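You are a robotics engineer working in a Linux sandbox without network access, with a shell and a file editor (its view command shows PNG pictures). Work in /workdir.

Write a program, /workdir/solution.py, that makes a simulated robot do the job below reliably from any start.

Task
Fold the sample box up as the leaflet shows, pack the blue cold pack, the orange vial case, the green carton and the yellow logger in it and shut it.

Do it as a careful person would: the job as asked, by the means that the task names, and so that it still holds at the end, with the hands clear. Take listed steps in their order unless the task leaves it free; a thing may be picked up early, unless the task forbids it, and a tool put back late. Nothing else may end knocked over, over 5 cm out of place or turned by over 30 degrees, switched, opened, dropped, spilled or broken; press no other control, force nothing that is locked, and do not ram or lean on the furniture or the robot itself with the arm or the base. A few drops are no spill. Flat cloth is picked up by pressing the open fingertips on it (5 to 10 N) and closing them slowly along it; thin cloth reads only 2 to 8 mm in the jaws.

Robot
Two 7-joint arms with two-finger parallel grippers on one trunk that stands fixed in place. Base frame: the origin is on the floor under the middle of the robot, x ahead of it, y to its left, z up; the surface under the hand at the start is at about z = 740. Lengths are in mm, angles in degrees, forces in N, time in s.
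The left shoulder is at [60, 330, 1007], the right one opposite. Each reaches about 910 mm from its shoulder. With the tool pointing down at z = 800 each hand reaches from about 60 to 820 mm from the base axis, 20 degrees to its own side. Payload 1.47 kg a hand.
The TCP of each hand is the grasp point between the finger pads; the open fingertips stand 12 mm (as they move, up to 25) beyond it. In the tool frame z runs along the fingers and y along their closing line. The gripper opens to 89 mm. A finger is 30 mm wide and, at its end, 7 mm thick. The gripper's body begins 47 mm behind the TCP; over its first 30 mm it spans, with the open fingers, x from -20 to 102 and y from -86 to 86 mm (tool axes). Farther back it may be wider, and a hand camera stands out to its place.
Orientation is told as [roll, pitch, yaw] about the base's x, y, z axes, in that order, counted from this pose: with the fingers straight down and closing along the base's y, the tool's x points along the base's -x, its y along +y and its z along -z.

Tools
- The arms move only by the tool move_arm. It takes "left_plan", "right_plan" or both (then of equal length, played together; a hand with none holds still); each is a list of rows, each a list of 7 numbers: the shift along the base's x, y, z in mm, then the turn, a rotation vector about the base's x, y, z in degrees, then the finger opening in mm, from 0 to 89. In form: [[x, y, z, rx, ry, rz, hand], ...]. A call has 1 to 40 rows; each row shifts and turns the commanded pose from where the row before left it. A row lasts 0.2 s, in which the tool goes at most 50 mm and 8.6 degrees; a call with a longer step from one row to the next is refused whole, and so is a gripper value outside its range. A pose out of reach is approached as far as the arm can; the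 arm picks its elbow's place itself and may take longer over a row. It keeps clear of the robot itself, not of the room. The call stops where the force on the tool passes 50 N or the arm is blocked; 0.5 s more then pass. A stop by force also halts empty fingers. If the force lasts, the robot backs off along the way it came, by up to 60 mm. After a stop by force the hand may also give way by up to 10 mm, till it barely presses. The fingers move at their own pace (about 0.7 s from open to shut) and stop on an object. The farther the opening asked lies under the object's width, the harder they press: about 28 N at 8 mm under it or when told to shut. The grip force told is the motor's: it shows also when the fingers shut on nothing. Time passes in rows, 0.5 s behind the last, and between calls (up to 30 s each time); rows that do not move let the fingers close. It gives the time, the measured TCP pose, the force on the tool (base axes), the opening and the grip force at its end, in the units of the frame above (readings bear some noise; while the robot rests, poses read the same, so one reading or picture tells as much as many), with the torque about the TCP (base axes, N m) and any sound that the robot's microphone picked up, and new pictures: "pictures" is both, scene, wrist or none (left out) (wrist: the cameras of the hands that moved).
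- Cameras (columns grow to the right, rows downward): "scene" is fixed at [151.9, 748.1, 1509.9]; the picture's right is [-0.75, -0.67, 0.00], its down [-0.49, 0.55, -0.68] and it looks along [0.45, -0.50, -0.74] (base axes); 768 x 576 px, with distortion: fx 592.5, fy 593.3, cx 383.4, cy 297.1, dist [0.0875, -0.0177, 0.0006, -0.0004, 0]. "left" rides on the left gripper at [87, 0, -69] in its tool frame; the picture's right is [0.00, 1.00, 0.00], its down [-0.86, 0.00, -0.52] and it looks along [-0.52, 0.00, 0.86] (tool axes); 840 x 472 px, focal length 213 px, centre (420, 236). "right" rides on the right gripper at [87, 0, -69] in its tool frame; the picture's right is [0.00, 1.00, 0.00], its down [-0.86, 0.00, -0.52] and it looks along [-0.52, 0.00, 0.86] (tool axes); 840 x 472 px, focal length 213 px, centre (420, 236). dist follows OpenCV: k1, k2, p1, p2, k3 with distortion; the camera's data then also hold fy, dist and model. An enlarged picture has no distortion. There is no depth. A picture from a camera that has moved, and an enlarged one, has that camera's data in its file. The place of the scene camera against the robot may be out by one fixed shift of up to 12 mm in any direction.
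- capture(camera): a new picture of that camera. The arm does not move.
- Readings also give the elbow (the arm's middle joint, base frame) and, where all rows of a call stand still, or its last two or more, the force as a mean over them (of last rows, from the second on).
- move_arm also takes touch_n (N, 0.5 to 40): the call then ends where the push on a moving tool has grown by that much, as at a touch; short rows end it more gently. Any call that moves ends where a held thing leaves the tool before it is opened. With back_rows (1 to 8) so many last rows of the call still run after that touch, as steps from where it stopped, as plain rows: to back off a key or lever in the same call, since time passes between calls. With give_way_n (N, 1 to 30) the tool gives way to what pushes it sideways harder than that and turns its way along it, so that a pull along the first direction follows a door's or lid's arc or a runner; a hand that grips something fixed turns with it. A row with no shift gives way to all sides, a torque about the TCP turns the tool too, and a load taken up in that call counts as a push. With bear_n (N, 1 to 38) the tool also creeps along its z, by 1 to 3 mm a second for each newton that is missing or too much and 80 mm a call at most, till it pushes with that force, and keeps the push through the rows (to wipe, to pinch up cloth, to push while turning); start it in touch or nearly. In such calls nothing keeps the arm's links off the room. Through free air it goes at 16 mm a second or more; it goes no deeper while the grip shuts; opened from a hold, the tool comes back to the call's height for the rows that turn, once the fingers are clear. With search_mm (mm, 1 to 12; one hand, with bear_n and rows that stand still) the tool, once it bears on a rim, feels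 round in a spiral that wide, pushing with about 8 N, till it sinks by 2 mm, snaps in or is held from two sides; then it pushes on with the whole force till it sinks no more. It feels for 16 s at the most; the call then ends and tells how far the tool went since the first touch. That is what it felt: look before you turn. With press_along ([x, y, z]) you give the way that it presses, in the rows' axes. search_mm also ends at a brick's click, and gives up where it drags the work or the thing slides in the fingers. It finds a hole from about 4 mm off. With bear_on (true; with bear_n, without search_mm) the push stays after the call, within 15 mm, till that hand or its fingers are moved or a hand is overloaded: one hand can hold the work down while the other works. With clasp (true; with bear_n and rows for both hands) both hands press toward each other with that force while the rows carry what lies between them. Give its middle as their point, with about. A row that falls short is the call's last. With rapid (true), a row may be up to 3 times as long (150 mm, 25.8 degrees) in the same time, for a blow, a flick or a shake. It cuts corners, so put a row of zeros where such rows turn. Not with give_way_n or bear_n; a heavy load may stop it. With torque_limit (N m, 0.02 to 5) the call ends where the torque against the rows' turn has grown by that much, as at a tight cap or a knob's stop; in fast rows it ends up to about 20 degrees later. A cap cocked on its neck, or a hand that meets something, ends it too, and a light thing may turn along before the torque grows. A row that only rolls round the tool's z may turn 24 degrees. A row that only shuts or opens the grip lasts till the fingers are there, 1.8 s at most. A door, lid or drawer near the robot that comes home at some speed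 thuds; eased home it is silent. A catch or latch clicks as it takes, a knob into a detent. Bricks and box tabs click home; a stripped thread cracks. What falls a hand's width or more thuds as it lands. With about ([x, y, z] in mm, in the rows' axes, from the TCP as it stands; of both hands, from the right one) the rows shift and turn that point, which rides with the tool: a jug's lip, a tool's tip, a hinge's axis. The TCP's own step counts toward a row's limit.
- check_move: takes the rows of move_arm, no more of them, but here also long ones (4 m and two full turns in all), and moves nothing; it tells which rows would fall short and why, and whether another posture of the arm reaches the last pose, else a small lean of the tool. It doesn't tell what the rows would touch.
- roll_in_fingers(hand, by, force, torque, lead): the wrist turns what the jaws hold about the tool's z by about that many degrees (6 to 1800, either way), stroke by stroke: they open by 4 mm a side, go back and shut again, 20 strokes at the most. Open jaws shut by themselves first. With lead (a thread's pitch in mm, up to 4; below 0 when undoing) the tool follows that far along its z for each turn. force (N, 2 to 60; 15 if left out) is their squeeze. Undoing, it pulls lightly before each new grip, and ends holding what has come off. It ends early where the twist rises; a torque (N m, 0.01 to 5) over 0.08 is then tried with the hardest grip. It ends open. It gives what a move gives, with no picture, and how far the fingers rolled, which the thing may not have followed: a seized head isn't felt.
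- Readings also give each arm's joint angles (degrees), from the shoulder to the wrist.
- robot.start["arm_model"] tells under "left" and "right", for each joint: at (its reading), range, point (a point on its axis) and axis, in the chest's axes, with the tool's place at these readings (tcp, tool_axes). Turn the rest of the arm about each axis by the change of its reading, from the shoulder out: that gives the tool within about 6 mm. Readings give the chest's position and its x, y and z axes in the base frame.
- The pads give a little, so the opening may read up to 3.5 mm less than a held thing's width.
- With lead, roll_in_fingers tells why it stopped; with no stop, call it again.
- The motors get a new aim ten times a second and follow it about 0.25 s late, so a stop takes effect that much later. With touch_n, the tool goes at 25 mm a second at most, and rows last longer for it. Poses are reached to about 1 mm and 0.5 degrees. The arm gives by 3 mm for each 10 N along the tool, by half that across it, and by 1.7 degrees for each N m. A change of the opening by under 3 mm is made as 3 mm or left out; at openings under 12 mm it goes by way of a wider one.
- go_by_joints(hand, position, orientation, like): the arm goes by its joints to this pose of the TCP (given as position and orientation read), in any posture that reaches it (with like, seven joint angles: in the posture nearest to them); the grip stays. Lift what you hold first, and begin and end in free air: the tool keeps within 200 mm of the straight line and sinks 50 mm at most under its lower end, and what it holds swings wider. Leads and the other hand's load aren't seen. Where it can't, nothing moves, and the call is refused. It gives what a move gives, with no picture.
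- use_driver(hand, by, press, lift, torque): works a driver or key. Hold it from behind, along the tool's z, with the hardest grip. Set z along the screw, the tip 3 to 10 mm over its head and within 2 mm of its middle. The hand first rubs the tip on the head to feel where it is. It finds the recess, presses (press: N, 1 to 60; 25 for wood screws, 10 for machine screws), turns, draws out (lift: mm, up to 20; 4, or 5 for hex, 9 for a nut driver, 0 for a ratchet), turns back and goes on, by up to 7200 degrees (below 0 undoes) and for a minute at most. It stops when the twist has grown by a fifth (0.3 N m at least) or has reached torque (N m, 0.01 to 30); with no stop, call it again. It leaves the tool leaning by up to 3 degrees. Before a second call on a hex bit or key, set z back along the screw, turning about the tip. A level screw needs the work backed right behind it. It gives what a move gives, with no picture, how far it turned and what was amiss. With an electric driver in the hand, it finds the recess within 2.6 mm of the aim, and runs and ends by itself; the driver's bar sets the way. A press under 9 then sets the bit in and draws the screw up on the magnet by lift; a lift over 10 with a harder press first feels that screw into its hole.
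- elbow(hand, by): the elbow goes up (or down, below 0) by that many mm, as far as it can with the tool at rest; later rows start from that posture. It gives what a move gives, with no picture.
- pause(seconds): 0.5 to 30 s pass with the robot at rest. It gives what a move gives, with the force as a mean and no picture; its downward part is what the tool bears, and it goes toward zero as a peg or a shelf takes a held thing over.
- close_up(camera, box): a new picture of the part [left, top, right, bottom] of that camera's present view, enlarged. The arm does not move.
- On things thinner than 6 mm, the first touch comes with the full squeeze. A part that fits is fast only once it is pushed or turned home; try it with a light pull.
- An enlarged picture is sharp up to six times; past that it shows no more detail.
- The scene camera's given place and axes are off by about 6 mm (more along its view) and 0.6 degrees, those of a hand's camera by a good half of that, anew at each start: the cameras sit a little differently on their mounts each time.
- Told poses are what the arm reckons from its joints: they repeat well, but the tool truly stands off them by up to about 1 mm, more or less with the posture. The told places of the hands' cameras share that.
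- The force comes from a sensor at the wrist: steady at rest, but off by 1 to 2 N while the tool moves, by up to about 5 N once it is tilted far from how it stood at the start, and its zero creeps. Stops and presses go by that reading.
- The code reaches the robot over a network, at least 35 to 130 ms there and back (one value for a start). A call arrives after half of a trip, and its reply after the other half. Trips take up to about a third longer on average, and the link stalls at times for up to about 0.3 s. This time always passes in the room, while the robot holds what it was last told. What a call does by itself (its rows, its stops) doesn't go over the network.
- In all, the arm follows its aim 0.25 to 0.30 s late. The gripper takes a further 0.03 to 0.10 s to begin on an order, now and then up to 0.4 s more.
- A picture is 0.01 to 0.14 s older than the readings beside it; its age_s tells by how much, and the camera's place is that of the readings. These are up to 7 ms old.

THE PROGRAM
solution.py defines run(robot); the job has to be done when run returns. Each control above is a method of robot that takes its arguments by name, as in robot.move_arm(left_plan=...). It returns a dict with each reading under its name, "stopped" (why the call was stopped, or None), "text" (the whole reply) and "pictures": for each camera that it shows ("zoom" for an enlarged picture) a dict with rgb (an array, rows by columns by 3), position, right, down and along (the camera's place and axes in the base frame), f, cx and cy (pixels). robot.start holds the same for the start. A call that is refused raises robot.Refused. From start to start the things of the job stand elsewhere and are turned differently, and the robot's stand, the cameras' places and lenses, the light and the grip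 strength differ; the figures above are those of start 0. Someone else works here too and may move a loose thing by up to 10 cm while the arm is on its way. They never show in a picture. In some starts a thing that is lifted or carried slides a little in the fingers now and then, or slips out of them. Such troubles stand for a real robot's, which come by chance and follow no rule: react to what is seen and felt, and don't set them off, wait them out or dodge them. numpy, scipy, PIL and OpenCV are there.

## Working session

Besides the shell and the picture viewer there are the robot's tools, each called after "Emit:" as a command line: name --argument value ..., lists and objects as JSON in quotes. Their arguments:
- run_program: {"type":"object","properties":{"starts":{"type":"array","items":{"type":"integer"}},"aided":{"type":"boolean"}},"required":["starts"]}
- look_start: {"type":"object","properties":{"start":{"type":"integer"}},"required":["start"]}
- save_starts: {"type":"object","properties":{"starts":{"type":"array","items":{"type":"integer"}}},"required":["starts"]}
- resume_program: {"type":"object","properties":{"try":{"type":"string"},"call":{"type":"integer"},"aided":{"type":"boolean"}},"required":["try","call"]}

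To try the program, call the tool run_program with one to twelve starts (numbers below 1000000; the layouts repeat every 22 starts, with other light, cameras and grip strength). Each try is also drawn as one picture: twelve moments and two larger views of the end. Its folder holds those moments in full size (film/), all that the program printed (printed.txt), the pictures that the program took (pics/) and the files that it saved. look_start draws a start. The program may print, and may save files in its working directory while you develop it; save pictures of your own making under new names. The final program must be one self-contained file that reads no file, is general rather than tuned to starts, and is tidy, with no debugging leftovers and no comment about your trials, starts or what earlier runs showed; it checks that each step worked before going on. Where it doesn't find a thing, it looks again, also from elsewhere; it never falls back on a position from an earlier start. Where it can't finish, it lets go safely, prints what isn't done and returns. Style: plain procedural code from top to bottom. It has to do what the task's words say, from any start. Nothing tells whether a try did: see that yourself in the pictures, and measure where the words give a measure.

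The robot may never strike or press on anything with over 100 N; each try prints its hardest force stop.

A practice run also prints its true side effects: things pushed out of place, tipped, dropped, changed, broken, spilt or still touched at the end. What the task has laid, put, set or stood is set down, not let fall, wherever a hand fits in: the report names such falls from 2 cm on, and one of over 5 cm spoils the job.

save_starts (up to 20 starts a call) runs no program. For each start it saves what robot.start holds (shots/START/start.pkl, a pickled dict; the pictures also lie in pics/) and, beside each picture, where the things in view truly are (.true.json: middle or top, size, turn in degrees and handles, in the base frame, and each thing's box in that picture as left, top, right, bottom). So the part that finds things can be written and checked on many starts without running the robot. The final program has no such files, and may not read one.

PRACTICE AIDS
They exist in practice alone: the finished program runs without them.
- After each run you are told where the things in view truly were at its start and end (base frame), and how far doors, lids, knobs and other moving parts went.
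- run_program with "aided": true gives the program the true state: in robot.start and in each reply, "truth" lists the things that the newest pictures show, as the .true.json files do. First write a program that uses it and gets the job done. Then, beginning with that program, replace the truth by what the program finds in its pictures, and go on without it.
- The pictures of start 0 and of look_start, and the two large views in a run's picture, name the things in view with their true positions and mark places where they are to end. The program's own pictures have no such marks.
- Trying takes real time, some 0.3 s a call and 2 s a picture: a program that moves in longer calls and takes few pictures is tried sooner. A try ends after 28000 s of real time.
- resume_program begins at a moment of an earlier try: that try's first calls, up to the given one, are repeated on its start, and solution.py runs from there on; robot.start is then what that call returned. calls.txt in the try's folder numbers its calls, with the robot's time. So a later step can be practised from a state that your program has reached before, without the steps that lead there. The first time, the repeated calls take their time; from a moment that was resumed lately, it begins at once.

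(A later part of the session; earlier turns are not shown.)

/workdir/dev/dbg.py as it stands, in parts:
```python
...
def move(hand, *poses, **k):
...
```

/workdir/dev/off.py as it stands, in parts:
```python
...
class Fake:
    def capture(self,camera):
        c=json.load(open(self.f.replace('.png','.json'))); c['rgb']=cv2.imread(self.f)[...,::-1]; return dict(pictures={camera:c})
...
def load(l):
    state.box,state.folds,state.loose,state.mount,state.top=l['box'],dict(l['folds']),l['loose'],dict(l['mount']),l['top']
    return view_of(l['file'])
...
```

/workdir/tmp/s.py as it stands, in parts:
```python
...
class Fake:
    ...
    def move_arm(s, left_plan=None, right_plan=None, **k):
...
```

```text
truly, at the end (base frame, mm): sample box middle [546.0, 239.0, 741.0], turned 1.0 degrees; sample box inside top [546.0, 241.0, 743.0], turned 1.0 degrees; orange vial case middle [736.0, -145.0, 751.0], turned 52.0 degrees; green carton middle [419.0, -120.0, 751.0], turned 38.0 degrees; sample box right front ear middle [624.0, 163.0, 772.0], turned to 90.7 degrees (shut 90.0, open 0.0); sample box right back ear middle [621.0, 318.0, 772.0], turned to 91.3 degrees (shut 90.0, open 0.0); sample box left back ear middle [472.0, 315.0, 768.0], turned to 90.5 degrees (shut 90.0, open 0.0); sample box right side middle [652.0, 242.0, 768.0], turned to 81.9 degrees (shut 90.0, open 0.0); sample box back wall middle [544.0, 347.0, 742.0], turned to 0.0 degrees (shut 90.0, open 0.0); sample box left side middle [445.0, 237.0, 768.0], turned to 89.9 degrees (shut 90.0, open 0.0); sample box front wall middle [549.0, 131.0, 742.0], turned to 0.0 degrees (shut 90.0, open 0.0); sample box wall top middle [550.0, 101.0, 742.0], turned to -0.0 degrees (shut 90.0, open 0.0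); sample box inner wall middle [550.0, 72.0, 742.0], turned to -0.0 degrees (shut 90.0, open 0.0); sample box lid middle [541.0, 450.0, 742.0], turned to -0.0 degrees (shut 90.0, open 0.0); leaflet middle [843.0, 281.0, 873.0], turned -100.0 degrees; sample box left front ear middle [431.0, 134.0, 768.0], turned to -33.4 degrees (shut 90.0, open 0.0)
truly, parts that move: sample box left side turns from 90 (shut) to 0 (open) degrees: 0 at the start, 0 to 155.6 on the way, 89.9 at the end; sample box left front ear turns from 90 (shut) to 0 (open) degrees: -0 at the start, -61.4 to -0 on the way, -33.4 at the end; sample box front wall turns from 90 (shut) to 0 (open) degrees: -0 at the start, -0 to 0.1 on the way, 0 at the end; sample box left back ear turns from 90 (shut) to 0 (open) degrees: 0 at the start, -61.3 to 157.6 on the way, 90.5 at the end; sample box back wall turns from 90 (shut) to 0 (open) degrees: -0 at the start, -0.1 to -0 on the way, 0 at the end; sample box wall top turns from 90 (shut) to 0 (open) degrees: -0 at the start, -0 to -0 on the way, -0 at the end; sample box inner wall turns from 90 (shut) to 0 (open) degrees: -0 at the start, -0 to -0 on the way, -0 at the end; sample box right side turns from 90 (shut) to 0 (open) degrees: 0 at the start, 0 to 145.5 on the way, 81.9 at the end
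Stopped: the right arm was stopped on its way. Not done: fold the ears in; fold the front wall over; fold the lid's wings and flap; raise the back wall; pack the things; shut the lid.

start 136: the program ran to its end; ended at 722 s after 360 calls; force stops 0; side effects: none; picture: runs/081_start136/film.png
truly, at the start (base frame, mm): sample box middle [542.0, 142.0, 741.0], turned -6.0 degrees; blue cold pack middle [798.0, -49.0, 750.0], turned 144.0 degrees; sample box inside top [542.0, 144.0, 743.0], turned -6.0 degrees; orange vial case middle [607.0, -125.0, 751.0], turned -82.0 degrees; green carton middle [440.0, -171.0, 751.0], turned 140.0 degrees; yellow logger middle [495.0, -304.0, 749.0], turned -1.0 degrees; sample box left side middle [414.0, 154.0, 741.0], turned to 0.0 degrees (shut 90.0, open 0.0); sample box left front ear middle [404.0, 47.0, 741.0], turned to -0.0 degrees (shut 90.0, open 0.0); sample box inner wall middle [525.0, -25.0, 741.0], turned to -0.0 degrees (shut 90.0, open 0.0); sample box front wall middle [531.0, 34.0, 741.0], turned to -0.0 degrees (shut 90.0, open 0.0); sample box left back ear middle [425.0, 261.0, 741.0], turned to 0.0 degrees (shut 90.0, open 0.0); sample box wall top middle [528.0, 4.0, 741.0], turned to -0.0 degrees (shut 90.0, open 0.0); sample box back wall middle [552.0, 250.0, 741.0], turned to -0.0 degrees (shut 90.0, open 0.0); sample box right side middle [669.0, 130.0, 741.0], turned to 0.0 degrees (shut 90.0, open 0.0); sample box right front ear middle [659.0, 23.0, 741.0], turned to -0.0 degrees (shut 90.0, open 0.0); sample box left lid wing middle [445.0, 367.0, 741.0], turned to 0.0 degrees (shut 90.0, open 0.0)
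truly, at the end (base frame, mm): sample box middle [522.0, 102.0, 741.0], turned 1.0 degrees; blue cold pack middle [482.0, 133.0, 753.0], turned -179.0 degrees; sample box inside top [522.0, 104.0, 743.0], turned 1.0 degrees; orange vial case middle [564.0, 77.0, 754.0], turned -178.0 degrees; green carton middle [478.0, 71.0, 754.0], turned -179.0 degrees; sample box wall top middle [523.0, 24.0, 795.0], turned to 90.2 degrees (shut 90.0, open 0.0); sample box front wall middle [523.0, 20.0, 768.0], turned to 89.5 degrees (shut 90.0, open 0.0); sample box inner wall middle [523.0, 28.0, 768.0], turned to 89.1 degrees (shut 90.0, open 0.0); sample box lid flap middle [523.0, 32.0, 770.0], turned to 87.1 degrees (shut 90.0, open 0.0); sample box right front ear middle [595.0, 25.0, 768.0], turned to 89.6 degrees (shut 90.0, open 0.0); sample box lid middle [521.0, 109.0, 793.0], turned to 92.7 degrees (shut 90.0, open 0.0); sample box left lid wing middle [428.0, 104.0, 773.0], turned to 99.3 degrees (shut 90.0, open 0.0); sample box left side middle [420.0, 100.0, 768.0], turned to 90.1 degrees (shut 90.0, open 0.0); sample box right lid wing middle [616.0, 108.0, 773.0], turned to 96.4 degrees (shut 90.0, open 0.0); sample box right side middle [623.0, 104.0, 768.0], turned to 89.4 degrees (shut 90.0, open 0.0); sample box left back ear middle [448.0, 179.0, 768.0], turned to 89.5 degrees (shut 90.0, open 0.0)
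truly, parts that move: sample box left side turns from 90 (shut) to 0 (open) degrees: 0 at the start, 0 to 156.8 on the way, 90.1 at the end; sample box left front ear turns from 90 (shut) to 0 (open) degrees: -0 at the start, -65.3 to 158.5 on the way, 89.6 at the end; sample box inner wall turns from 90 (shut) to 0 (open) degrees: -0 at the start, -0.2 to 109.4 on the way, 89.1 at the end; sample box front wall turns from 90 (shut) to 0 (open) degrees: -0 at the start, -0.2 to 90.6 on the way, 89.5 at the end; sample box left back ear turns from 90 (shut) to 0 (open) degrees: 0 at the start, -65.2 to 158.7 on the way, 89.5 at the end; sample box wall top turns from 90 (shut) to 0 (open) degrees: -0 at the start, -0 to 98.3 on the way, 90.2 at the end; sample box back wall turns from 90 (shut) to 0 (open) degrees: -0 at the start, -0.4 to 90.5 on the way, 88 at the end; sample box right side turns from 90 (shut) to 0 (open) degrees: 0 at the start, 0 to 146.8 on the way, 89.4 at the end
The box is folded, packed and shut.

start 137: the program ran to its end; ended at 706 s after 349 calls; force stops 0; side effects: none; picture: runs/081_start137/film.png
truly, at the start (base frame, mm): sample box middle [613.0, 224.0, 741.0], turned 36.0 degrees; blue cold pack middle [447.0, 39.0, 750.0], turned -171.0 degrees; sample box inside top [612.0, 226.0, 743.0], turned 36.0 degrees; orange vial case middle [512.0, -199.0, 751.0], turned -123.0 degrees; green carton middle [469.0, -68.0, 751.0], turned -95.0 degrees; yellow logger middle [583.0, -95.0, 749.0], turned -79.0 degrees; sample box left back ear middle [446.0, 236.0, 741.0], turned to 0.0 degrees (shut 90.0, open 0.0); sample box left side middle [510.0, 149.0, 741.0], turned to 0.0 degrees (shut 90.0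, open 0.0); sample box left lid wing middle [392.0, 329.0, 741.0], turned to 0.0 degrees (shut 90.0, open 0.0); sample box back wall middle [550.0, 312.0, 741.0], turned to -0.0 degrees (shut 90.0, open 0.0); sample box left front ear middle [573.0, 62.0, 741.0], turned to -0.0 degrees (shut 90.0, open 0.0); sample box lid middle [489.0, 395.0, 741.0], turned to 0.0 degrees (shut 90.0, open 0.0); sample box front wall middle [677.0, 137.0, 741.0], turned to -0.0 degrees (shut 90.0, open 0.0); sample box wall top middle [695.0, 112.0, 741.0], turned to -0.0 degrees (shut 90.0, open 0.0); sample box lid flap middle [431.0, 475.0, 741.0], turned to 0.0 degrees (shut 90.0, open 0.0); sample box inner wall middle [712.0, 89.0, 741.0], turned to -0.0 degrees (shut 90.0, open 0.0)
truly, at the end (base frame, mm): sample box middle [521.0, 100.0, 741.0], turned 0.0 degrees; blue cold pack middle [481.0, 132.0, 753.0], turned 180.0 degrees; sample box inside top [521.0, 102.0, 743.0], turned 0.0 degrees; sample box wall top middle [520.0, 22.0, 794.0], turned to 91.6 degrees (shut 90.0, open 0.0); sample box front wall middle [520.0, 18.0, 768.0], turned to 89.5 degrees (shut 90.0, open 0.0); sample box inner wall middle [521.0, 26.0, 768.0], turned to 87.7 degrees (shut 90.0, open 0.0); sample box lid flap middle [521.0, 30.0, 770.0], turned to 86.5 degrees (shut 90.0, open 0.0); sample box right front ear middle [593.0, 21.0, 768.0], turned to 89.6 degrees (shut 90.0, open 0.0); sample box lid middle [521.0, 107.0, 793.0], turned to 93.2 degrees (shut 90.0, open 0.0); sample box left lid wing middle [428.0, 105.0, 773.0], turned to 99.6 degrees (shut 90.0, open 0.0); sample box left side middle [420.0, 101.0, 768.0], turned to 90.1 degrees (shut 90.0, open 0.0); sample box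 right lid wing middle [616.0, 104.0, 773.0], turned to 94.7 degrees (shut 90.0, open 0.0); sample box right side middle [623.0, 99.0, 768.0], turned to 89.6 degrees (shut 90.0, open 0.0); sample box left back ear middle [450.0, 179.0, 768.0], turned to 89.5 degrees (shut 90.0, open 0.0); sample box back wall middle [522.0, 183.0, 768.0], turned to 87.7 degrees (shut 90.0, open 0.0); sample box right back ear middle [594.0, 178.0, 768.0], turned to 89.6 degrees (shut 90.0, open 0.0)
truly, parts that move: sample box left back ear turns from 90 (shut) to 0 (open) degrees: 0 at the start, -65.6 to 157.6 on the way, 89.5 at the end; sample box left side turns from 90 (shut) to 0 (open) degrees: 0 at the start, 0 to 156.9 on the way, 90.1 at the end; sample box left lid wing turns from 90 (shut) to 0 (open) degrees: 0 at the start, 0 to 167.5 on the way, 99.6 at the end; sample box back wall turns from 90 (shut) to 0 (open) degrees: -0 at the start, -0.5 to 90.5 on the way, 87.7 at the end; sample box left front ear turns from 90 (shut) to 0 (open) degrees: -0 at the start, -65.7 to 158.8 on the way, 89.6 at the end; sample box lid turns from 90 (shut) to 0 (open) degrees: 0 at the start, -0.1 to 93.2 on the way, 93.2 at the end; sample box front wall turns from 90 (shut) to 0 (open) degrees: -0 at the start, -0 to 90.6 on the way, 89.5 at the end; sample box wall top turns from 90 (shut) to 0 (open) degrees: -0 at the start, -0 to 98.3 on the way, 91.6 at the end
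The box is folded, packed and shut.

start 138: the program ran to its end; ended at 681 s after 369 calls; force stops 0; side effects: none; picture: runs/081_start138/film.png
truly, at the start (base frame, mm): sample box middle [602.0, 100.0, 741.0], turned -9.0 degrees; blue cold pack middle [828.0, -143.0, 750.0], turned 28.0 degrees; sample box inside top [602.0, 102.0, 743.0], turned -9.0 degrees; orange vial case middle [685.0, -290.0, 751.0], turned -59.0 degrees; green carton middle [605.0, -155.0, 751.0], turned -139.0 degrees; yellow logger middle [840.0, -252.0, 749.0], turned 118.0 degrees; sample box left side middle [475.0, 119.0, 741.0], turned to 0.0 degrees (shut 90.0, open 0.0); sample box left back ear middle [491.0, 226.0, 741.0], turned to 0.0 degrees (shut 90.0, open 0.0); sample box left front ear middle [459.0, 13.0, 741.0], turned to -0.0 degrees (shut 90.0, open 0.0); sample box back wall middle [618.0, 207.0, 741.0], turned to -0.0 degrees (shut 90.0, open 0.0); sample box front wall middle [585.0, -7.0, 741.0], turned to -0.0 degrees (shut 90.0, open 0.0); sample box inner wall middle [576.0, -66.0, 741.0], turned to -0.0 degrees (shut 90.0, open 0.0); sample box left lid wing middle [518.0, 330.0, 741.0], turned to 0.0 degrees (shut 90.0, open 0.0); sample box wall top middle [581.0, -37.0, 741.0], turned to -0.0 degrees (shut 90.0, open 0.0); sample box lid middle [634.0, 309.0, 741.0], turned to 0.0 degrees (shut 90.0, open 0.0); sample box right side middle [728.0, 80.0, 741.0], turned to 0.0 degrees (shut 90.0, open 0.0)
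truly, at the end (base frame, mm): sample box middle [494.0, 95.0, 741.0], turned -19.0 degrees; blue cold pack middle [467.0, 137.0, 753.0], turned -18.0 degrees; sample box inside top [495.0, 96.0, 743.0], turned -19.0 degrees; orange vial case middle [528.0, 56.0, 754.0], turned -18.0 degrees; green carton middle [445.0, 79.0, 754.0], turned 162.0 degrees; yellow logger middle [723.0, -188.0, 749.0], turned 117.0 degrees; sample box lid flap middle [577.0, 340.0, 870.0], turned to 58.0 degrees (shut 90.0, open 0.0); sample box left lid wing middle [465.0, 300.0, 827.0], turned to 99.6 degrees (shut 90.0, open 0.0); sample box wall top middle [469.0, 20.0, 795.0], turned to 90.2 degrees (shut 90.0, open 0.0); sample box right front ear middle [538.0, -3.0, 768.0], turned to 89.6 degrees (shut 90.0, open 0.0); sample box front wall middle [468.0, 17.0, 768.0], turned to 89.5 degrees (shut 90.0, open 0.0); sample box inner wall middle [471.0, 24.0, 768.0], turned to 89.0 degrees (shut 90.0, open 0.0); sample box lid middle [556.0, 277.0, 808.0], turned to -0.3 degrees (shut 90.0, open 0.0); sample box right side middle [591.0, 62.0, 768.0], turned to 89.3 degrees (shut 90.0, open 0.0); sample box right back ear middle [588.0, 145.0, 768.0], turned to 91.0 degrees (shut 90.0, open 0.0); sample box left side middle [399.0, 127.0, 768.0], turned to 91.1 degrees (shut 90.0, open 0.0)
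truly, parts that move: sample box left side turns from 90 (shut) to 0 (open) degrees: 0 at the start, 0 to 156.7 on the way, 91.1 at the end; sample box left back ear turns from 90 (shut) to 0 (open) degrees: 0 at the start, -64.9 to 158 on the way, 90.1 at the end; sample box left front ear turns from 90 (shut) to 0 (open) degrees: -0 at the start, -65 to 159.8 on the way, 89.6 at the end; sample box back wall turns from 90 (shut) to 0 (open) degrees: -0 at the start, -0.3 to 36.2 on the way, 31.3 at the end; sample box front wall turns from 90 (shut) to 0 (open) degrees: -0 at the start, -0 to 90.6 on the way, 89.5 at the end; sample box inner wall turns from 90 (shut) to 0 (open) degrees: -0 at the start, -0 to 108.8 on the way, 89 at the end; sample box left lid wing turns from 90 (shut) to 0 (open) degrees: 0 at the start, -1 to 167.2 on the way, 99.6 at the end; sample box wall top turns from 90 (shut) to 0 (open) degrees: -0 at the start, -0 to 98.3 on the way, 90.2 at the end
Stopped: the green carton was not found. Not done: pack the things; shut the lid.

start 139: the program ran to its end; ended at 777 s after 383 calls; force stops 0; side effects: none; picture: runs/081_start139/film.png
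truly, at the start (base frame, mm): sample box middle [563.0, 126.0, 741.0], turned 142.0 degrees; blue cold pack middle [679.0, -302.0, 750.0], turned 102.0 degrees; sample box inside top [562.0, 124.0, 743.0], turned 142.0 degrees; orange vial case middle [547.0, -218.0, 751.0], turned 65.0 degrees; green carton middle [697.0, -182.0, 751.0], turned -150.0 degrees; yellow logger middle [490.0, -370.0, 749.0], turned 8.0 degrees; sample box right back ear middle [396.0, 119.0, 741.0], turned to 0.0 degrees (shut 90.0, open 0.0); sample box right side middle [461.0, 204.0, 741.0], turned to 0.0 degrees (shut 90.0, open 0.0); sample box back wall middle [497.0, 40.0, 741.0], turned to -0.0 degrees (shut 90.0, open 0.0); sample box right lid wing middle [339.0, 28.0, 741.0], turned to 0.0 degrees (shut 90.0, open 0.0); sample box left lid wing middle [524.0, -116.0, 741.0], turned to 0.0 degrees (shut 90.0, open 0.0); sample box lid flap middle [373.0, -119.0, 741.0], turned to 0.0 degrees (shut 90.0, open 0.0); sample box lid middle [434.0, -41.0, 741.0], turned to -0.0 degrees (shut 90.0, open 0.0); sample box right front ear middle [527.0, 289.0, 741.0], turned to -0.0 degrees (shut 90.0, open 0.0); sample box front wall middle [629.0, 211.0, 741.0], turned to -0.0 degrees (shut 90.0, open 0.0); sample box left back ear middle [598.0, -38.0, 741.0], turned to 0.0 degrees (shut 90.0, open 0.0)
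truly, at the end (base frame, mm): sample box middle [524.0, 103.0, 741.0], turned 1.0 degrees; blue cold pack middle [482.0, 133.0, 753.0], turned -179.0 degrees; sample box inside top [524.0, 105.0, 743.0], turned 1.0 degrees; green carton middle [480.0, 73.0, 754.0], turned -178.0 degrees; sample box wall top middle [526.0, 25.0, 794.0], turned to 92.6 degrees (shut 90.0, open 0.0); sample box front wall middle [526.0, 21.0, 768.0], turned to 89.5 degrees (shut 90.0, open 0.0); sample box inner wall middle [526.0, 29.0, 768.0], turned to 86.6 degrees (shut 90.0, open 0.0); sample box lid flap middle [526.0, 33.0, 772.0], turned to 87.1 degrees (shut 90.0, open 0.0); sample box right front ear middle [598.0, 27.0, 768.0], turned to 89.6 degrees (shut 90.0, open 0.0); sample box lid middle [524.0, 110.0, 794.0], turned to 92.6 degrees (shut 90.0, open 0.0); sample box left lid wing middle [430.0, 105.0, 774.0], turned to 98.2 degrees (shut 90.0, open 0.0); sample box left side middle [423.0, 101.0, 768.0], turned to 90.3 degrees (shut 90.0, open 0.0); sample box right lid wing middle [619.0, 109.0, 774.0], turned to 95.4 degrees (shut 90.0, open 0.0); sample box right side middle [626.0, 106.0, 768.0], turned to 89.9 degrees (shut 90.0, open 0.0); sample box left back ear middle [450.0, 180.0, 768.0], turned to 89.5 degrees (shut 90.0, open 0.0); sample box back wall middle [522.0, 186.0, 768.0], turned to 87.7 degrees (shut 90.0, open 0.0)
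truly, parts that move: sample box right back ear turns from 90 (shut) to 0 (open) degrees: 0 at the start, -27.9 to 156.7 on the way, 89.5 at the end; sample box right side turns from 90 (shut) to 0 (open) degrees: 0 at the start, 0 to 146.8 on the way, 89.9 at the end; sample box back wall turns from 90 (shut) to 0 (open) degrees: -0 at the start, -0.3 to 90.5 on the way, 87.7 at the end; sample box right lid wing turns from 90 (shut) to 0 (open) degrees: 0 at the start, 0 to 165.3 on the way, 95.4 at the end; sample box left lid wing turns from 90 (shut) to 0 (open) degrees: 0 at the start, 0 to 164.9 on the way, 98.2 at the end; sample box lid flap turns from 90 (shut) to 0 (open) degrees: 0 at the start, 0 to 107.3 on the way, 87.1 at the end; sample box lid turns from 90 (shut) to 0 (open) degrees: -0 at the start, -0.3 to 92.6 on the way, 92.6 at the end; sample box right front ear turns from 90 (shut) to 0 (open) degrees: -0 at the start, -27.9 to 160 on the way, 89.6 at the end
The box is folded, packed and shut.

start 159: the program ran to its end; ended at 706 s after 348 calls; force stops 0; side effects: none; picture: runs/081_start159/film.png
truly, at the start (base frame, mm): sample box middle [613.0, 224.0, 741.0], turned 36.0 degrees; blue cold pack middle [447.0, 39.0, 750.0], turned -171.0 degrees; sample box inside top [612.0, 226.0, 743.0], turned 36.0 degrees; orange vial case middle [512.0, -199.0, 751.0], turned -123.0 degrees; green carton middle [469.0, -68.0, 751.0], turned -95.0 degrees; yellow logger middle [583.0, -95.0, 749.0], turned -79.0 degrees; sample box left back ear middle [446.0, 236.0, 741.0], turned to 0.0 degrees (shut 90.0, open 0.0); sample box left side middle [510.0, 149.0, 741.0], turned to 0.0 degrees (shut 90.0,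 open 0.0); sample box left front ear middle [573.0, 62.0, 741.0], turned to -0.0 degrees (shut 90.0, open 0.0); sample box left lid wing middle [392.0, 329.0, 741.0], turned to 0.0 degrees (shut 90.0, open 0.0); sample box back wall middle [550.0, 312.0, 741.0], turned to -0.0 degrees (shut 90.0, open 0.0); sample box lid middle [489.0, 395.0, 741.0], turned to 0.0 degrees (shut 90.0, open 0.0); sample box front wall middle [677.0, 137.0, 741.0], turned to -0.0 degrees (shut 90.0, open 0.0); sample box inner wall middle [712.0, 89.0, 741.0], turned to -0.0 degrees (shut 90.0, open 0.0); sample box wall top middle [695.0, 112.0, 741.0], turned to -0.0 degrees (shut 90.0, open 0.0); sample box lid flap middle [431.0, 475.0, 741.0], turned to 0.0 degrees (shut 90.0, open 0.0)
truly, at the end (base frame, mm): sample box middle [523.0, 99.0, 741.0], turned -1.0 degrees; blue cold pack middle [484.0, 131.0, 753.0], turned 180.0 degrees; sample box inside top [523.0, 101.0, 743.0], turned -1.0 degrees; sample box wall top middle [521.0, 21.0, 794.0], turned to 93.0 degrees (shut 90.0, open 0.0); sample box front wall middle [521.0, 17.0, 768.0], turned to 89.5 degrees (shut 90.0, open 0.0); sample box inner wall middle [522.0, 24.0, 768.0], turned to 86.2 degrees (shut 90.0, open 0.0); sample box lid flap middle [522.0, 29.0, 769.0], turned to 86.4 degrees (shut 90.0, open 0.0); sample box right front ear middle [594.0, 20.0, 768.0], turned to 89.6 degrees (shut 90.0, open 0.0); sample box lid middle [523.0, 106.0, 793.0], turned to 93.4 degrees (shut 90.0, open 0.0); sample box left lid wing middle [429.0, 105.0, 773.0], turned to 99.7 degrees (shut 90.0, open 0.0); sample box left side middle [421.0, 101.0, 768.0], turned to 90.2 degrees (shut 90.0, open 0.0); sample box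 right lid wing middle [617.0, 102.0, 773.0], turned to 95.9 degrees (shut 90.0, open 0.0); sample box right side middle [624.0, 98.0, 768.0], turned to 89.7 degrees (shut 90.0, open 0.0); sample box left back ear middle [452.0, 179.0, 768.0], turned to 89.5 degrees (shut 90.0, open 0.0); sample box back wall middle [524.0, 182.0, 768.0], turned to 87.7 degrees (shut 90.0, open 0.0); sample box right back ear middle [596.0, 177.0, 768.0], turned to 89.5 degrees (shut 90.0, open 0.0)
truly, parts that move: sample box left back ear turns from 90 (shut) to 0 (open) degrees: 0 at the start, -66.7 to 158 on the way, 89.5 at the end; sample box left side turns from 90 (shut) to 0 (open) degrees: 0 at the start, 0 to 157.3 on the way, 90.2 at the end; sample box left front ear turns from 90 (shut) to 0 (open) degrees: -0 at the start, -66.7 to 159.1 on the way, 89.6 at the end; sample box left lid wing turns from 90 (shut) to 0 (open) degrees: 0 at the start, 0 to 167.7 on the way, 99.7 at the end; sample box back wall turns from 90 (shut) to 0 (open) degrees: -0 at the start, -0.4 to 90.5 on the way, 87.7 at the end; sample box lid turns from 90 (shut) to 0 (open) degrees: 0 at the start, 0 to 93.4 on the way, 93.4 at the end; sample box front wall turns from 90 (shut) to 0 (open) degrees: -0 at the start, -0 to 90.6 on the way, 89.5 at the end; sample box inner wall turns from 90 (shut) to 0 (open) degrees: -0 at the start, -0 to 108.9 on the way, 86.2 at the end
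The box is folded, packed and shut.

start 161: the program ran to its end; ended at 759 s after 373 calls; force stops 0; side effects: none; picture: runs/081_start161/film.png
truly, at the start (base frame, mm): sample box middle [563.0, 126.0, 741.0], turned 142.0 degrees; blue cold pack middle [679.0, -302.0, 750.0], turned 102.0 degrees; sample box inside top [562.0, 124.0, 743.0], turned 142.0 degrees; orange vial case middle [547.0, -218.0, 751.0], turned 65.0 degrees; green carton middle [697.0, -182.0, 751.0], turned -150.0 degrees; yellow logger middle [490.0, -370.0, 749.0], turned 8.0 degrees; sample box right lid wing middle [339.0, 28.0, 741.0], turned to 0.0 degrees (shut 90.0, open 0.0); sample box right back ear middle [396.0, 119.0, 741.0], turned to 0.0 degrees (shut 90.0, open 0.0); sample box lid middle [434.0, -41.0, 741.0], turned to -0.0 degrees (shut 90.0, open 0.0); sample box back wall middle [497.0, 40.0, 741.0], turned to -0.0 degrees (shut 90.0, open 0.0); sample box lid flap middle [373.0, -119.0, 741.0], turned to 0.0 degrees (shut 90.0, open 0.0); sample box left lid wing middle [524.0, -116.0, 741.0], turned to 0.0 degrees (shut 90.0, open 0.0); sample box right side middle [461.0, 204.0, 741.0], turned to 0.0 degrees (shut 90.0, open 0.0); sample box left back ear middle [598.0, -38.0, 741.0], turned to 0.0 degrees (shut 90.0, open 0.0); sample box left side middle [664.0, 47.0, 741.0], turned to 0.0 degrees (shut 90.0, open 0.0); sample box right front ear middle [527.0, 289.0, 741.0], turned to -0.0 degrees (shut 90.0, open 0.0)
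truly, at the end (base frame, mm): sample box middle [525.0, 101.0, 741.0], turned 0.0 degrees; blue cold pack middle [484.0, 133.0, 753.0], turned -180.0 degrees; sample box inside top [525.0, 103.0, 743.0], turned 0.0 degrees; orange vial case middle [567.0, 77.0, 754.0], turned 0.0 degrees; green carton middle [481.0, 72.0, 754.0], turned -180.0 degrees; sample box wall top middle [525.0, 23.0, 794.0], turned to 92.6 degrees (shut 90.0, open 0.0); sample box front wall middle [525.0, 19.0, 768.0], turned to 89.5 degrees (shut 90.0, open 0.0); sample box inner wall middle [525.0, 26.0, 768.0], turned to 86.7 degrees (shut 90.0, open 0.0); sample box lid flap middle [525.0, 31.0, 772.0], turned to 87.1 degrees (shut 90.0, open 0.0); sample box right front ear middle [597.0, 23.0, 768.0], turned to 89.6 degrees (shut 90.0, open 0.0); sample box lid middle [525.0, 108.0, 794.0], turned to 92.6 degrees (shut 90.0, open 0.0); sample box left lid wing middle [431.0, 105.0, 774.0], turned to 99.5 degrees (shut 90.0, open 0.0); sample box left side middle [423.0, 101.0, 768.0], turned to 90.2 degrees (shut 90.0, open 0.0); sample box right lid wing middle [620.0, 105.0, 774.0], turned to 94.3 degrees (shut 90.0, open 0.0); sample box right side middle [626.0, 101.0, 768.0], turned to 89.9 degrees (shut 90.0, open 0.0); sample box left back ear middle [453.0, 180.0, 768.0], turned to 89.5 degrees (shut 90.0, open 0.0)
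truly, parts that move: sample box right lid wing turns from 90 (shut) to 0 (open) degrees: 0 at the start, 0 to 164.8 on the way, 94.3 at the end; sample box right back ear turns from 90 (shut) to 0 (open) degrees: 0 at the start, -32.7 to 158 on the way, 89.5 at the end; sample box lid turns from 90 (shut) to 0 (open) degrees: -0 at the start, -0.1 to 92.6 on the way, 92.6 at the end; sample box back wall turns from 90 (shut) to 0 (open) degrees: -0 at the start, -0.3 to 90.5 on the way, 87.7 at the end; sample box lid flap turns from 90 (shut) to 0 (open) degrees: 0 at the start, 0 to 108 on the way, 87.1 at the end; sample box left lid wing turns from 90 (shut) to 0 (open) degrees: 0 at the start, 0 to 167.1 on the way, 99.5 at the end; sample box right side turns from 90 (shut) to 0 (open) degrees: 0 at the start, 0 to 148 on the way, 89.9 at the end; sample box left back ear turns from 90 (shut) to 0 (open) degrees: 0 at the start, -49.1 to 157.4 on the way, 89.5 at the end
The box is folded, packed and shut.
```

```bash
cd /workdir; tail -n 14 runs/081_start135/calls.txt; ls runs/081_start135/pics | grep png | tail -n 8; ls runs/081_start135/film; python3 - <<'E'
import glob,cv2,numpy as np
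d='/workdir/runs/081_start135'
p=sorted(glob.glob(d+'/pics/*.png'),key=lambda f:int(f.split('/')[-1].split('_')[0]))[-4:]
out=[]
for f in p:
    im=cv2.imread(f)[0:400,60:780].copy(); cv2.putText(im,f.split('/')[-1],(4,16),0,.5,(255,255,255),1); out.append(im)
for f in sorted(glob.glob(d+'/film/*'))[-2:]:
    out.append(cv2.resize(cv2.imread(f)[130:430,150:690],(720,400)))
cv2.imwrite('/workdir/tmp/a.png',np.vstack([np.hstack(out[i:i+2]) for i in range(0,6,2)]))
E
```

```text
85 187.1 s capture
86 189.4 s move_arm
87 192.8 s move_arm
88 194.3 s move_arm
89 197.5 s move_arm
90 197.6 s capture
91 200.3 s move_arm
92 205.7 s move_arm
93 209.3 s pause
94 210.4 s move_arm
95 211.4 s move_arm
96 212.9 s move_arm
97 214.7 s move_arm
98 216.3 s move_arm
070_left.png
073_left.png
088_left.png
090_left.png
097_left.png
105_left.png
108_left.png
114_right.png
00_0s.png
01_11s.png
02_31s.png
03_43s.png
04_57s.png
05_79s.png
06_90s.png
07_118s.png
08_138s.png
09_161s.png
10_193s.png
11_216s.png
```

View /workdir/tmp/a.png

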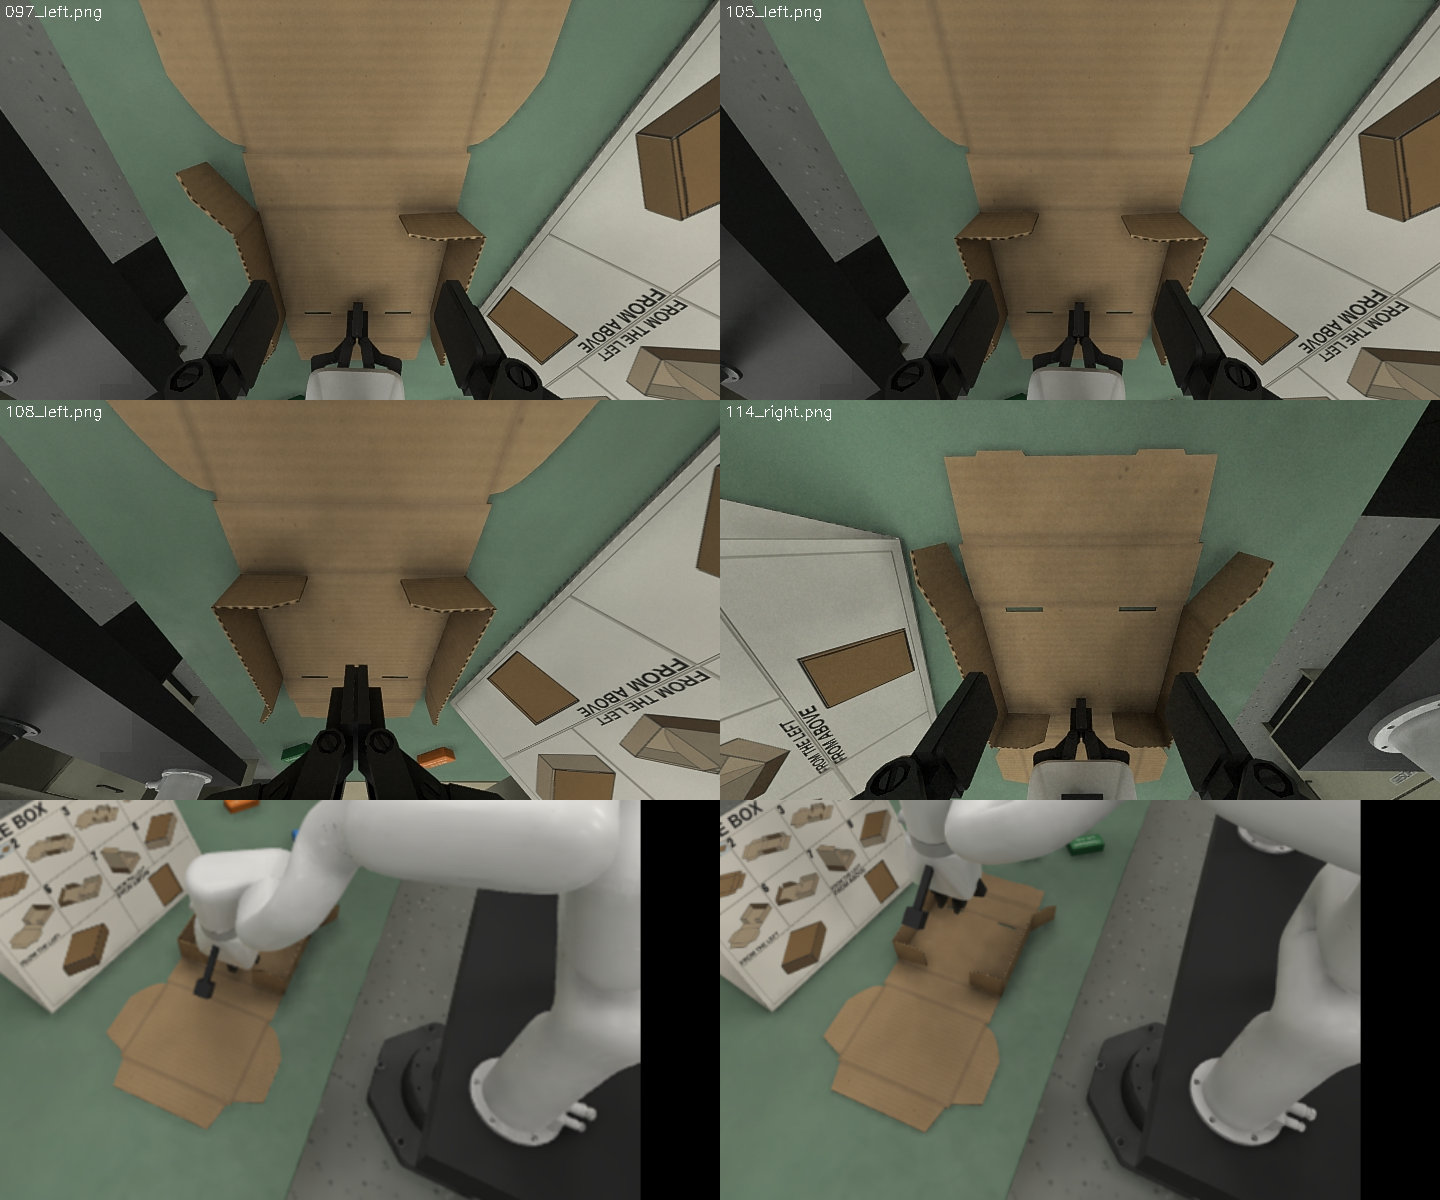

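```bash
cd /workdir && cp solution.py dev/clean_081.py && cat > solution.py <<'E'
def run(robot):
    print(robot.start['text'][:1500])
    for t in robot.start.get('truth', []): print(t['name'], t['centre'], t.get('now'))
    for c in ('right', 'left', 'scene'):
        r = robot.capture(camera=c)
    for t in r.get('truth', []): print(t['name'], t['centre'], t.get('now'), t.get('size'))
    robot.close_up(camera='scene', box=[280, 130, 520, 310])
E
```

```text
(no output)
```

Emit:
resume_program --try "081_start135" --call 94 --aided true

```text
start 135: the program crashed; ended at 210 s after 0 calls; force stops 1, the hardest at 50 N; side effects: sendout is still touched; sendout right front ear is still touched; picture: runs/082_start135/film.png
truly, at the start (base frame, mm): sample box middle [503.0, 209.0, 741.0], turned 8.0 degrees; blue cold pack middle [540.0, -72.0, 750.0], turned -56.0 degrees; sample box inside top [503.0, 210.0, 743.0], turned 8.0 degrees; orange vial case middle [736.0, -145.0, 751.0], turned 52.0 degrees; green carton middle [419.0, -120.0, 751.0], turned 38.0 degrees; yellow logger middle [466.0, -248.0, 749.0], turned 24.0 degrees; sample box left side middle [376.0, 190.0, 741.0], turned to 0.0 degrees (shut 90.0, open 0.0); sample box left front ear middle [392.0, 84.0, 741.0], turned to -0.0 degrees (shut 90.0, open 0.0); sample box front wall middle [519.0, 102.0, 741.0], turned to -0.0 degrees (shut 90.0, open 0.0); sample box left back ear middle [360.0, 296.0, 741.0], turned to 0.0 degrees (shut 90.0, open 0.0); sample box back wall middle [487.0, 316.0, 741.0], turned to -0.0 degrees (shut 90.0, open 0.0); sample box wall top middle [523.0, 72.0, 741.0], turned to -0.0 degrees (shut 90.0, open 0.0); sample box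 inner wall middle [527.0, 43.0, 741.0], turned to -0.0 degrees (shut 90.0, open 0.0); sample box right side middle [630.0, 228.0, 741.0], turned to 0.0 degrees (shut 90.0, open 0.0); sample box right front ear middle [645.0, 121.0, 741.0], turned to -0.0 degrees (shut 90.0, open 0.0); sample box left lid wing middle [355.0, 404.0, 741.0], turned to 0.0 degrees (shut 90.0, open 0.0)
truly, at the end (base frame, mm): sample box middle [545.0, 234.0, 741.0], turned 0.0 degrees; blue cold pack middle [540.0, -72.0, 750.0], turned -56.0 degrees; sample box inside top [545.0, 236.0, 743.0], turned 0.0 degrees; orange vial case middle [736.0, -145.0, 751.0], turned 52.0 degrees; green carton middle [419.0, -120.0, 751.0], turned 38.0 degrees; yellow logger middle [466.0, -248.0, 749.0], turned 24.0 degrees; sample box right front ear middle [625.0, 173.0, 770.0], turned to 127.1 degrees (shut 90.0, open 0.0); sample box back wall middle [546.0, 342.0, 741.0], turned to 0.0 degrees (shut 90.0, open 0.0); sample box right side middle [649.0, 234.0, 768.0], turned to 84.6 degrees (shut 90.0, open 0.0); sample box left back ear middle [473.0, 312.0, 768.0], turned to 90.5 degrees (shut 90.0, open 0.0); sample box right back ear middle [620.0, 311.0, 771.0], turned to 91.4 degrees (shut 90.0, open 0.0); sample box front wall middle [544.0, 126.0, 742.0], turned to 0.0 degrees (shut 90.0, open 0.0); sample box left side middle [444.0, 235.0, 768.0], turned to 89.9 degrees (shut 90.0, open 0.0); sample box wall top middle [544.0, 96.0, 742.0], turned to -0.0 degrees (shut 90.0, open 0.0); sample box inner wall middle [544.0, 67.0, 742.0], turned to -0.0 degrees (shut 90.0, open 0.0); sample box lid middle [546.0, 445.0, 741.0], turned to -0.0 degrees (shut 90.0, open 0.0)
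truly, parts that move: sample box left side turns from 90 (shut) to 0 (open) degrees: 0 at the start, 0 to 155.6 on the way, 89.9 at the end; sample box left front ear turns from 90 (shut) to 0 (open) degrees: -0 at the start, -61.4 to -0 on the way, -33.4 at the end; sample box front wall turns from 90 (shut) to 0 (open) degrees: -0 at the start, -0 to 0.1 on the way, 0 at the end; sample box left back ear turns from 90 (shut) to 0 (open) degrees: 0 at the start, -61.3 to 157.6 on the way, 90.5 at the end; sample box back wall turns from 90 (shut) to 0 (open) degrees: -0 at the start, -0.1 to -0 on the way, 0 at the end; sample box wall top turns from 90 (shut) to 0 (open) degrees: -0 at the start, -0 to -0 on the way, -0 at the end; sample box inner wall turns from 90 (shut) to 0 (open) degrees: -0 at the start, -0 to -0 on the way, -0 at the end; sample box right side turns from 90 (shut) to 0 (open) degrees: 0 at the start, 0 to 145.5 on the way, 84.6 at the end
t: 210.4
left_position: [545.7, 296.9, 769.8]
left_orientation: [0.7, -11.8, -89.8]
left_ft_force: [-0.6, 0.3, 3.1]
left_torque: [0.0, 0.05, 0.0]
left_grip_width: 0.0
left_finger_force: 22.5
left_joint angles: [-1.9, 21.8, 2.6, 125.1, 19.8, 33.8, 74.2]
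left_elbow: [218.0, 332.9, 1259.0]
right_position: [639.1, 163.2, 768.3]
right_orientation: [-0.3, -15.7, 90.3]
right_ft_force: [0.8, -1.0, 0.8]
right_torque: [0.09, 0.18, 0.06]
right_grip_width: 60.5
right_finger_force: 0.9
right_joint angles: [37.5, 73.3, -1.1, 36.9, 15.4, 60.8, 120.6]
right_elbow: [295.1, -150.9, 1040.9]
right joints allow a turn about the tool's z of: [60.0, -310.0]
chest position: [0.4, 0.1, 1007.0]
chest axes: [[1.0, -0.0001, -0.0001], [0.0001, 1.0, 0.0001], [0.0001, -0.0001, 1.0]]
stops so far: 1, the hardest at 50 N
stopped in row 3 (left hand): the force on the tool passed its limit at 50 N (the readings are from after the stop); the commanded pose is now the measured one
sample box [545.0, 234.0, 741.0] None
blue cold pack [540.0, -72.0, 750.0] None
Traceback (most recent call last):
  File "solution.py", line 3, in run
    for t in robot.start.get('truth', []): print(t['name'], t['centre'], t.get('now'))
                                                            ~^^^^^^^^^^
KeyError: 'centre'
```

```bash
cd /workdir && cat > solution.py <<'E'
def brief(tag, r):
    print(tag, 'L', r['left_position'], r['left_ft_force'], r['left_torque'], 'R', r['right_position'], r['right_ft_force'], r['right_grip_width'], (r.get('stopped') or '')[:60])
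def run(robot):
    brief('start', robot.start)
    for i in range(2): brief('pause', robot.pause(seconds=1))
    robot.capture(camera='right'); robot.capture(camera='left')
    robot.close_up(camera='scene', box=[280, 130, 520, 310])
    for g in (30, 40, 50, 60, 65):
        brief('open', robot.move_arm(right_plan=[[0.2, -4.2, 0, 0, 0, 0, g], [0] * 6 + [g]]))
E
```

```text
(no output)
```

Emit:
resume_program --try "081_start135" --call 93

```text
start 135: the program ran to its end; ended at 218 s after 10 calls; force stops 0; side effects: sendout is still touched; sendout right front ear is still touched; picture: runs/083_start135/film.png
truly, at the start (base frame, mm): sample box middle [503.0, 209.0, 741.0], turned 8.0 degrees; blue cold pack middle [540.0, -72.0, 750.0], turned -56.0 degrees; sample box inside top [503.0, 210.0, 743.0], turned 8.0 degrees; orange vial case middle [736.0, -145.0, 751.0], turned 52.0 degrees; green carton middle [419.0, -120.0, 751.0], turned 38.0 degrees; yellow logger middle [466.0, -248.0, 749.0], turned 24.0 degrees; sample box left side middle [376.0, 190.0, 741.0], turned to 0.0 degrees (shut 90.0, open 0.0); sample box left front ear middle [392.0, 84.0, 741.0], turned to -0.0 degrees (shut 90.0, open 0.0); sample box front wall middle [519.0, 102.0, 741.0], turned to -0.0 degrees (shut 90.0, open 0.0); sample box left back ear middle [360.0, 296.0, 741.0], turned to 0.0 degrees (shut 90.0, open 0.0); sample box back wall middle [487.0, 316.0, 741.0], turned to -0.0 degrees (shut 90.0, open 0.0); sample box wall top middle [523.0, 72.0, 741.0], turned to -0.0 degrees (shut 90.0, open 0.0); sample box inner wall middle [527.0, 43.0, 741.0], turned to -0.0 degrees (shut 90.0, open 0.0); sample box right side middle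 [630.0, 228.0, 741.0], turned to 0.0 degrees (shut 90.0, open 0.0); sample box right front ear middle [645.0, 121.0, 741.0], turned to -0.0 degrees (shut 90.0, open 0.0); sample box left lid wing middle [355.0, 404.0, 741.0], turned to 0.0 degrees (shut 90.0, open 0.0)
truly, at the end (base frame, mm): sample box middle [546.0, 234.0, 741.0], turned 0.0 degrees; blue cold pack middle [540.0, -72.0, 750.0], turned -56.0 degrees; sample box right front ear middle [626.0, 169.0, 771.0], turned to 115.9 degrees (shut 90.0, open 0.0); sample box back wall middle [545.0, 343.0, 741.0], turned to 0.0 degrees (shut 90.0, open 0.0); sample box left back ear middle [474.0, 312.0, 768.0], turned to 90.5 degrees (shut 90.0, open 0.0); sample box right back ear middle [622.0, 312.0, 772.0], turned to 91.4 degrees (shut 90.0, open 0.0); sample box right side middle [652.0, 235.0, 768.0], turned to 81.9 degrees (shut 90.0, open 0.0); sample box front wall middle [547.0, 126.0, 742.0], turned to 0.0 degrees (shut 90.0, open 0.0); sample box wall top middle [547.0, 96.0, 742.0], turned to -0.0 degrees (shut 90.0, open 0.0); sample box left side middle [445.0, 233.0, 768.0], turned to 89.9 degrees (shut 90.0, open 0.0); sample box inner wall middle [548.0, 67.0, 742.0], turned to -0.0 degrees (shut 90.0, open 0.0); sample box lid middle [545.0, 446.0, 742.0], turned to -0.0 degrees (shut 90.0, open 0.0); sample box right lid wing middle [662.0, 450.0, 742.0], turned to 0.2 degrees (shut 90.0, open 0.0); sample box left lid wing middle [427.0, 448.0, 742.0], turned to 0.0 degrees (shut 90.0, open 0.0); sample box left front ear middle [429.0, 131.0, 768.0], turned to -33.4 degrees (shut 90.0, open 0.0); leaflet middle [843.0, 281.0, 873.0], turned -100.0 degrees
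truly, parts that move: sample box left side turns from 90 (shut) to 0 (open) degrees: 0 at the start, 0 to 155.6 on the way, 89.9 at the end; sample box left front ear turns from 90 (shut) to 0 (open) degrees: -0 at the start, -61.4 to -0 on the way, -33.4 at the end; sample box front wall turns from 90 (shut) to 0 (open) degrees: -0 at the start, -0 to 0.1 on the way, 0 at the end; sample box left back ear turns from 90 (shut) to 0 (open) degrees: 0 at the start, -61.3 to 157.6 on the way, 90.5 at the end; sample box back wall turns from 90 (shut) to 0 (open) degrees: -0 at the start, -0.1 to -0 on the way, 0 at the end; sample box wall top turns from 90 (shut) to 0 (open) degrees: -0 at the start, -0 to -0 on the way, -0 at the end; sample box inner wall turns from 90 (shut) to 0 (open) degrees: -0 at the start, -0 to -0 on the way, -0 at the end; sample box right side turns from 90 (shut) to 0 (open) degrees: 0 at the start, 0 to 145.5 on the way, 81.9 at the end
start L [545.0, 296.7, 769.2] [-7.0, -0.6, 31.2] [0.28, 0.18, 0.04] R [636.6, 178.3, 773.9] [1.9, 1.2, 1.5] 20.9 
pause L [545.2, 296.7, 769.2] [-6.7, -0.5, 31.1] [0.27, 0.18, 0.04] R [636.6, 178.2, 773.9] [1.8, 0.8, 1.6] 20.9 
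pause L [545.3, 296.7, 769.2] [-6.6, -0.5, 30.8] [0.26, 0.15, 0.03] R [636.6, 178.2, 773.9] [2.0, 0.6, 1.6] 20.9 
open L [545.4, 296.8, 769.2] [-6.0, -0.6, 30.5] [0.26, 0.18, 0.03] R [636.5, 174.2, 773.8] [-0.3, 0.2, 0.1] 29.7 
open L [545.5, 296.8, 769.2] [-5.8, -0.5, 30.4] [0.26, 0.18, 0.03] R [636.9, 170.5, 774.1] [0.0, 0.0, 0.4] 39.6 
open L [545.5, 296.8, 769.3] [-5.5, -0.6, 30.3] [0.26, 0.19, 0.03] R [637.0, 165.6, 773.6] [0.0, 0.1, 0.0] 49.5 
open L [545.6, 296.8, 769.3] [-5.3, -0.8, 30.1] [0.29, 0.16, 0.04] R [636.9, 161.4, 773.7] [0.2, 0.0, 0.1] 59.6 
open L [545.7, 296.8, 769.3] [-5.9, 0.2, 31.9] [0.3, 0.15, 0.02] R [637.3, 157.7, 773.5] [0.4, 0.1, 0.0] 64.9
```

```bash
cd /workdir && cp dev/clean_081.py solution.py
python3 - <<'E'
import glob,cv2,numpy as np,json
d='/workdir/runs/081_start138'
calls=[l.split() for l in open(d+'/calls.txt')]
caps=[(int(c[0]),float(c[1])) for c in calls if c[3]=='capture']
p=[f for f in sorted(glob.glob(d+'/pics/*.png'),key=lambda f:int(f.split('/')[-1].split('_')[0])) if not f.split('/')[-1].startswith('000')]
print([(c[0],round(json.load(open(f[:-3]+'json'))['position'][2]-740)) for c,f in zip(caps,p)][-32:])
out=[]
for c,f in list(zip(caps,p))[-24:]:
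    im=cv2.resize(cv2.imread(f)[0:400,120:720],None,fx=.55,fy=.55); cv2.putText(im,str(c[0]),(4,16),0,.6,(0,0,255),2); out.append(im)
cv2.imwrite('/workdir/tmp/a.png',np.vstack([np.hstack(out[i:i+6]) for i in range(0,24,6)]))
E
```

```text
[(213, 173), (227, 191), (229, 174), (239, 170), (253, 192), (255, 174), (268, 191), (271, 124), (275, 147), (288, 221), (290, 221), (292, 174), (300, 168), (307, 175), (309, 221), (311, 175), (319, 168), (326, 177), (328, 221), (330, 176), (338, 169), (345, 178), (347, 282), (349, 322), (351, 321), (353, 251), (355, 251), (357, 281), (359, 200), (361, 201), (363, 202), (365, 342)]
```

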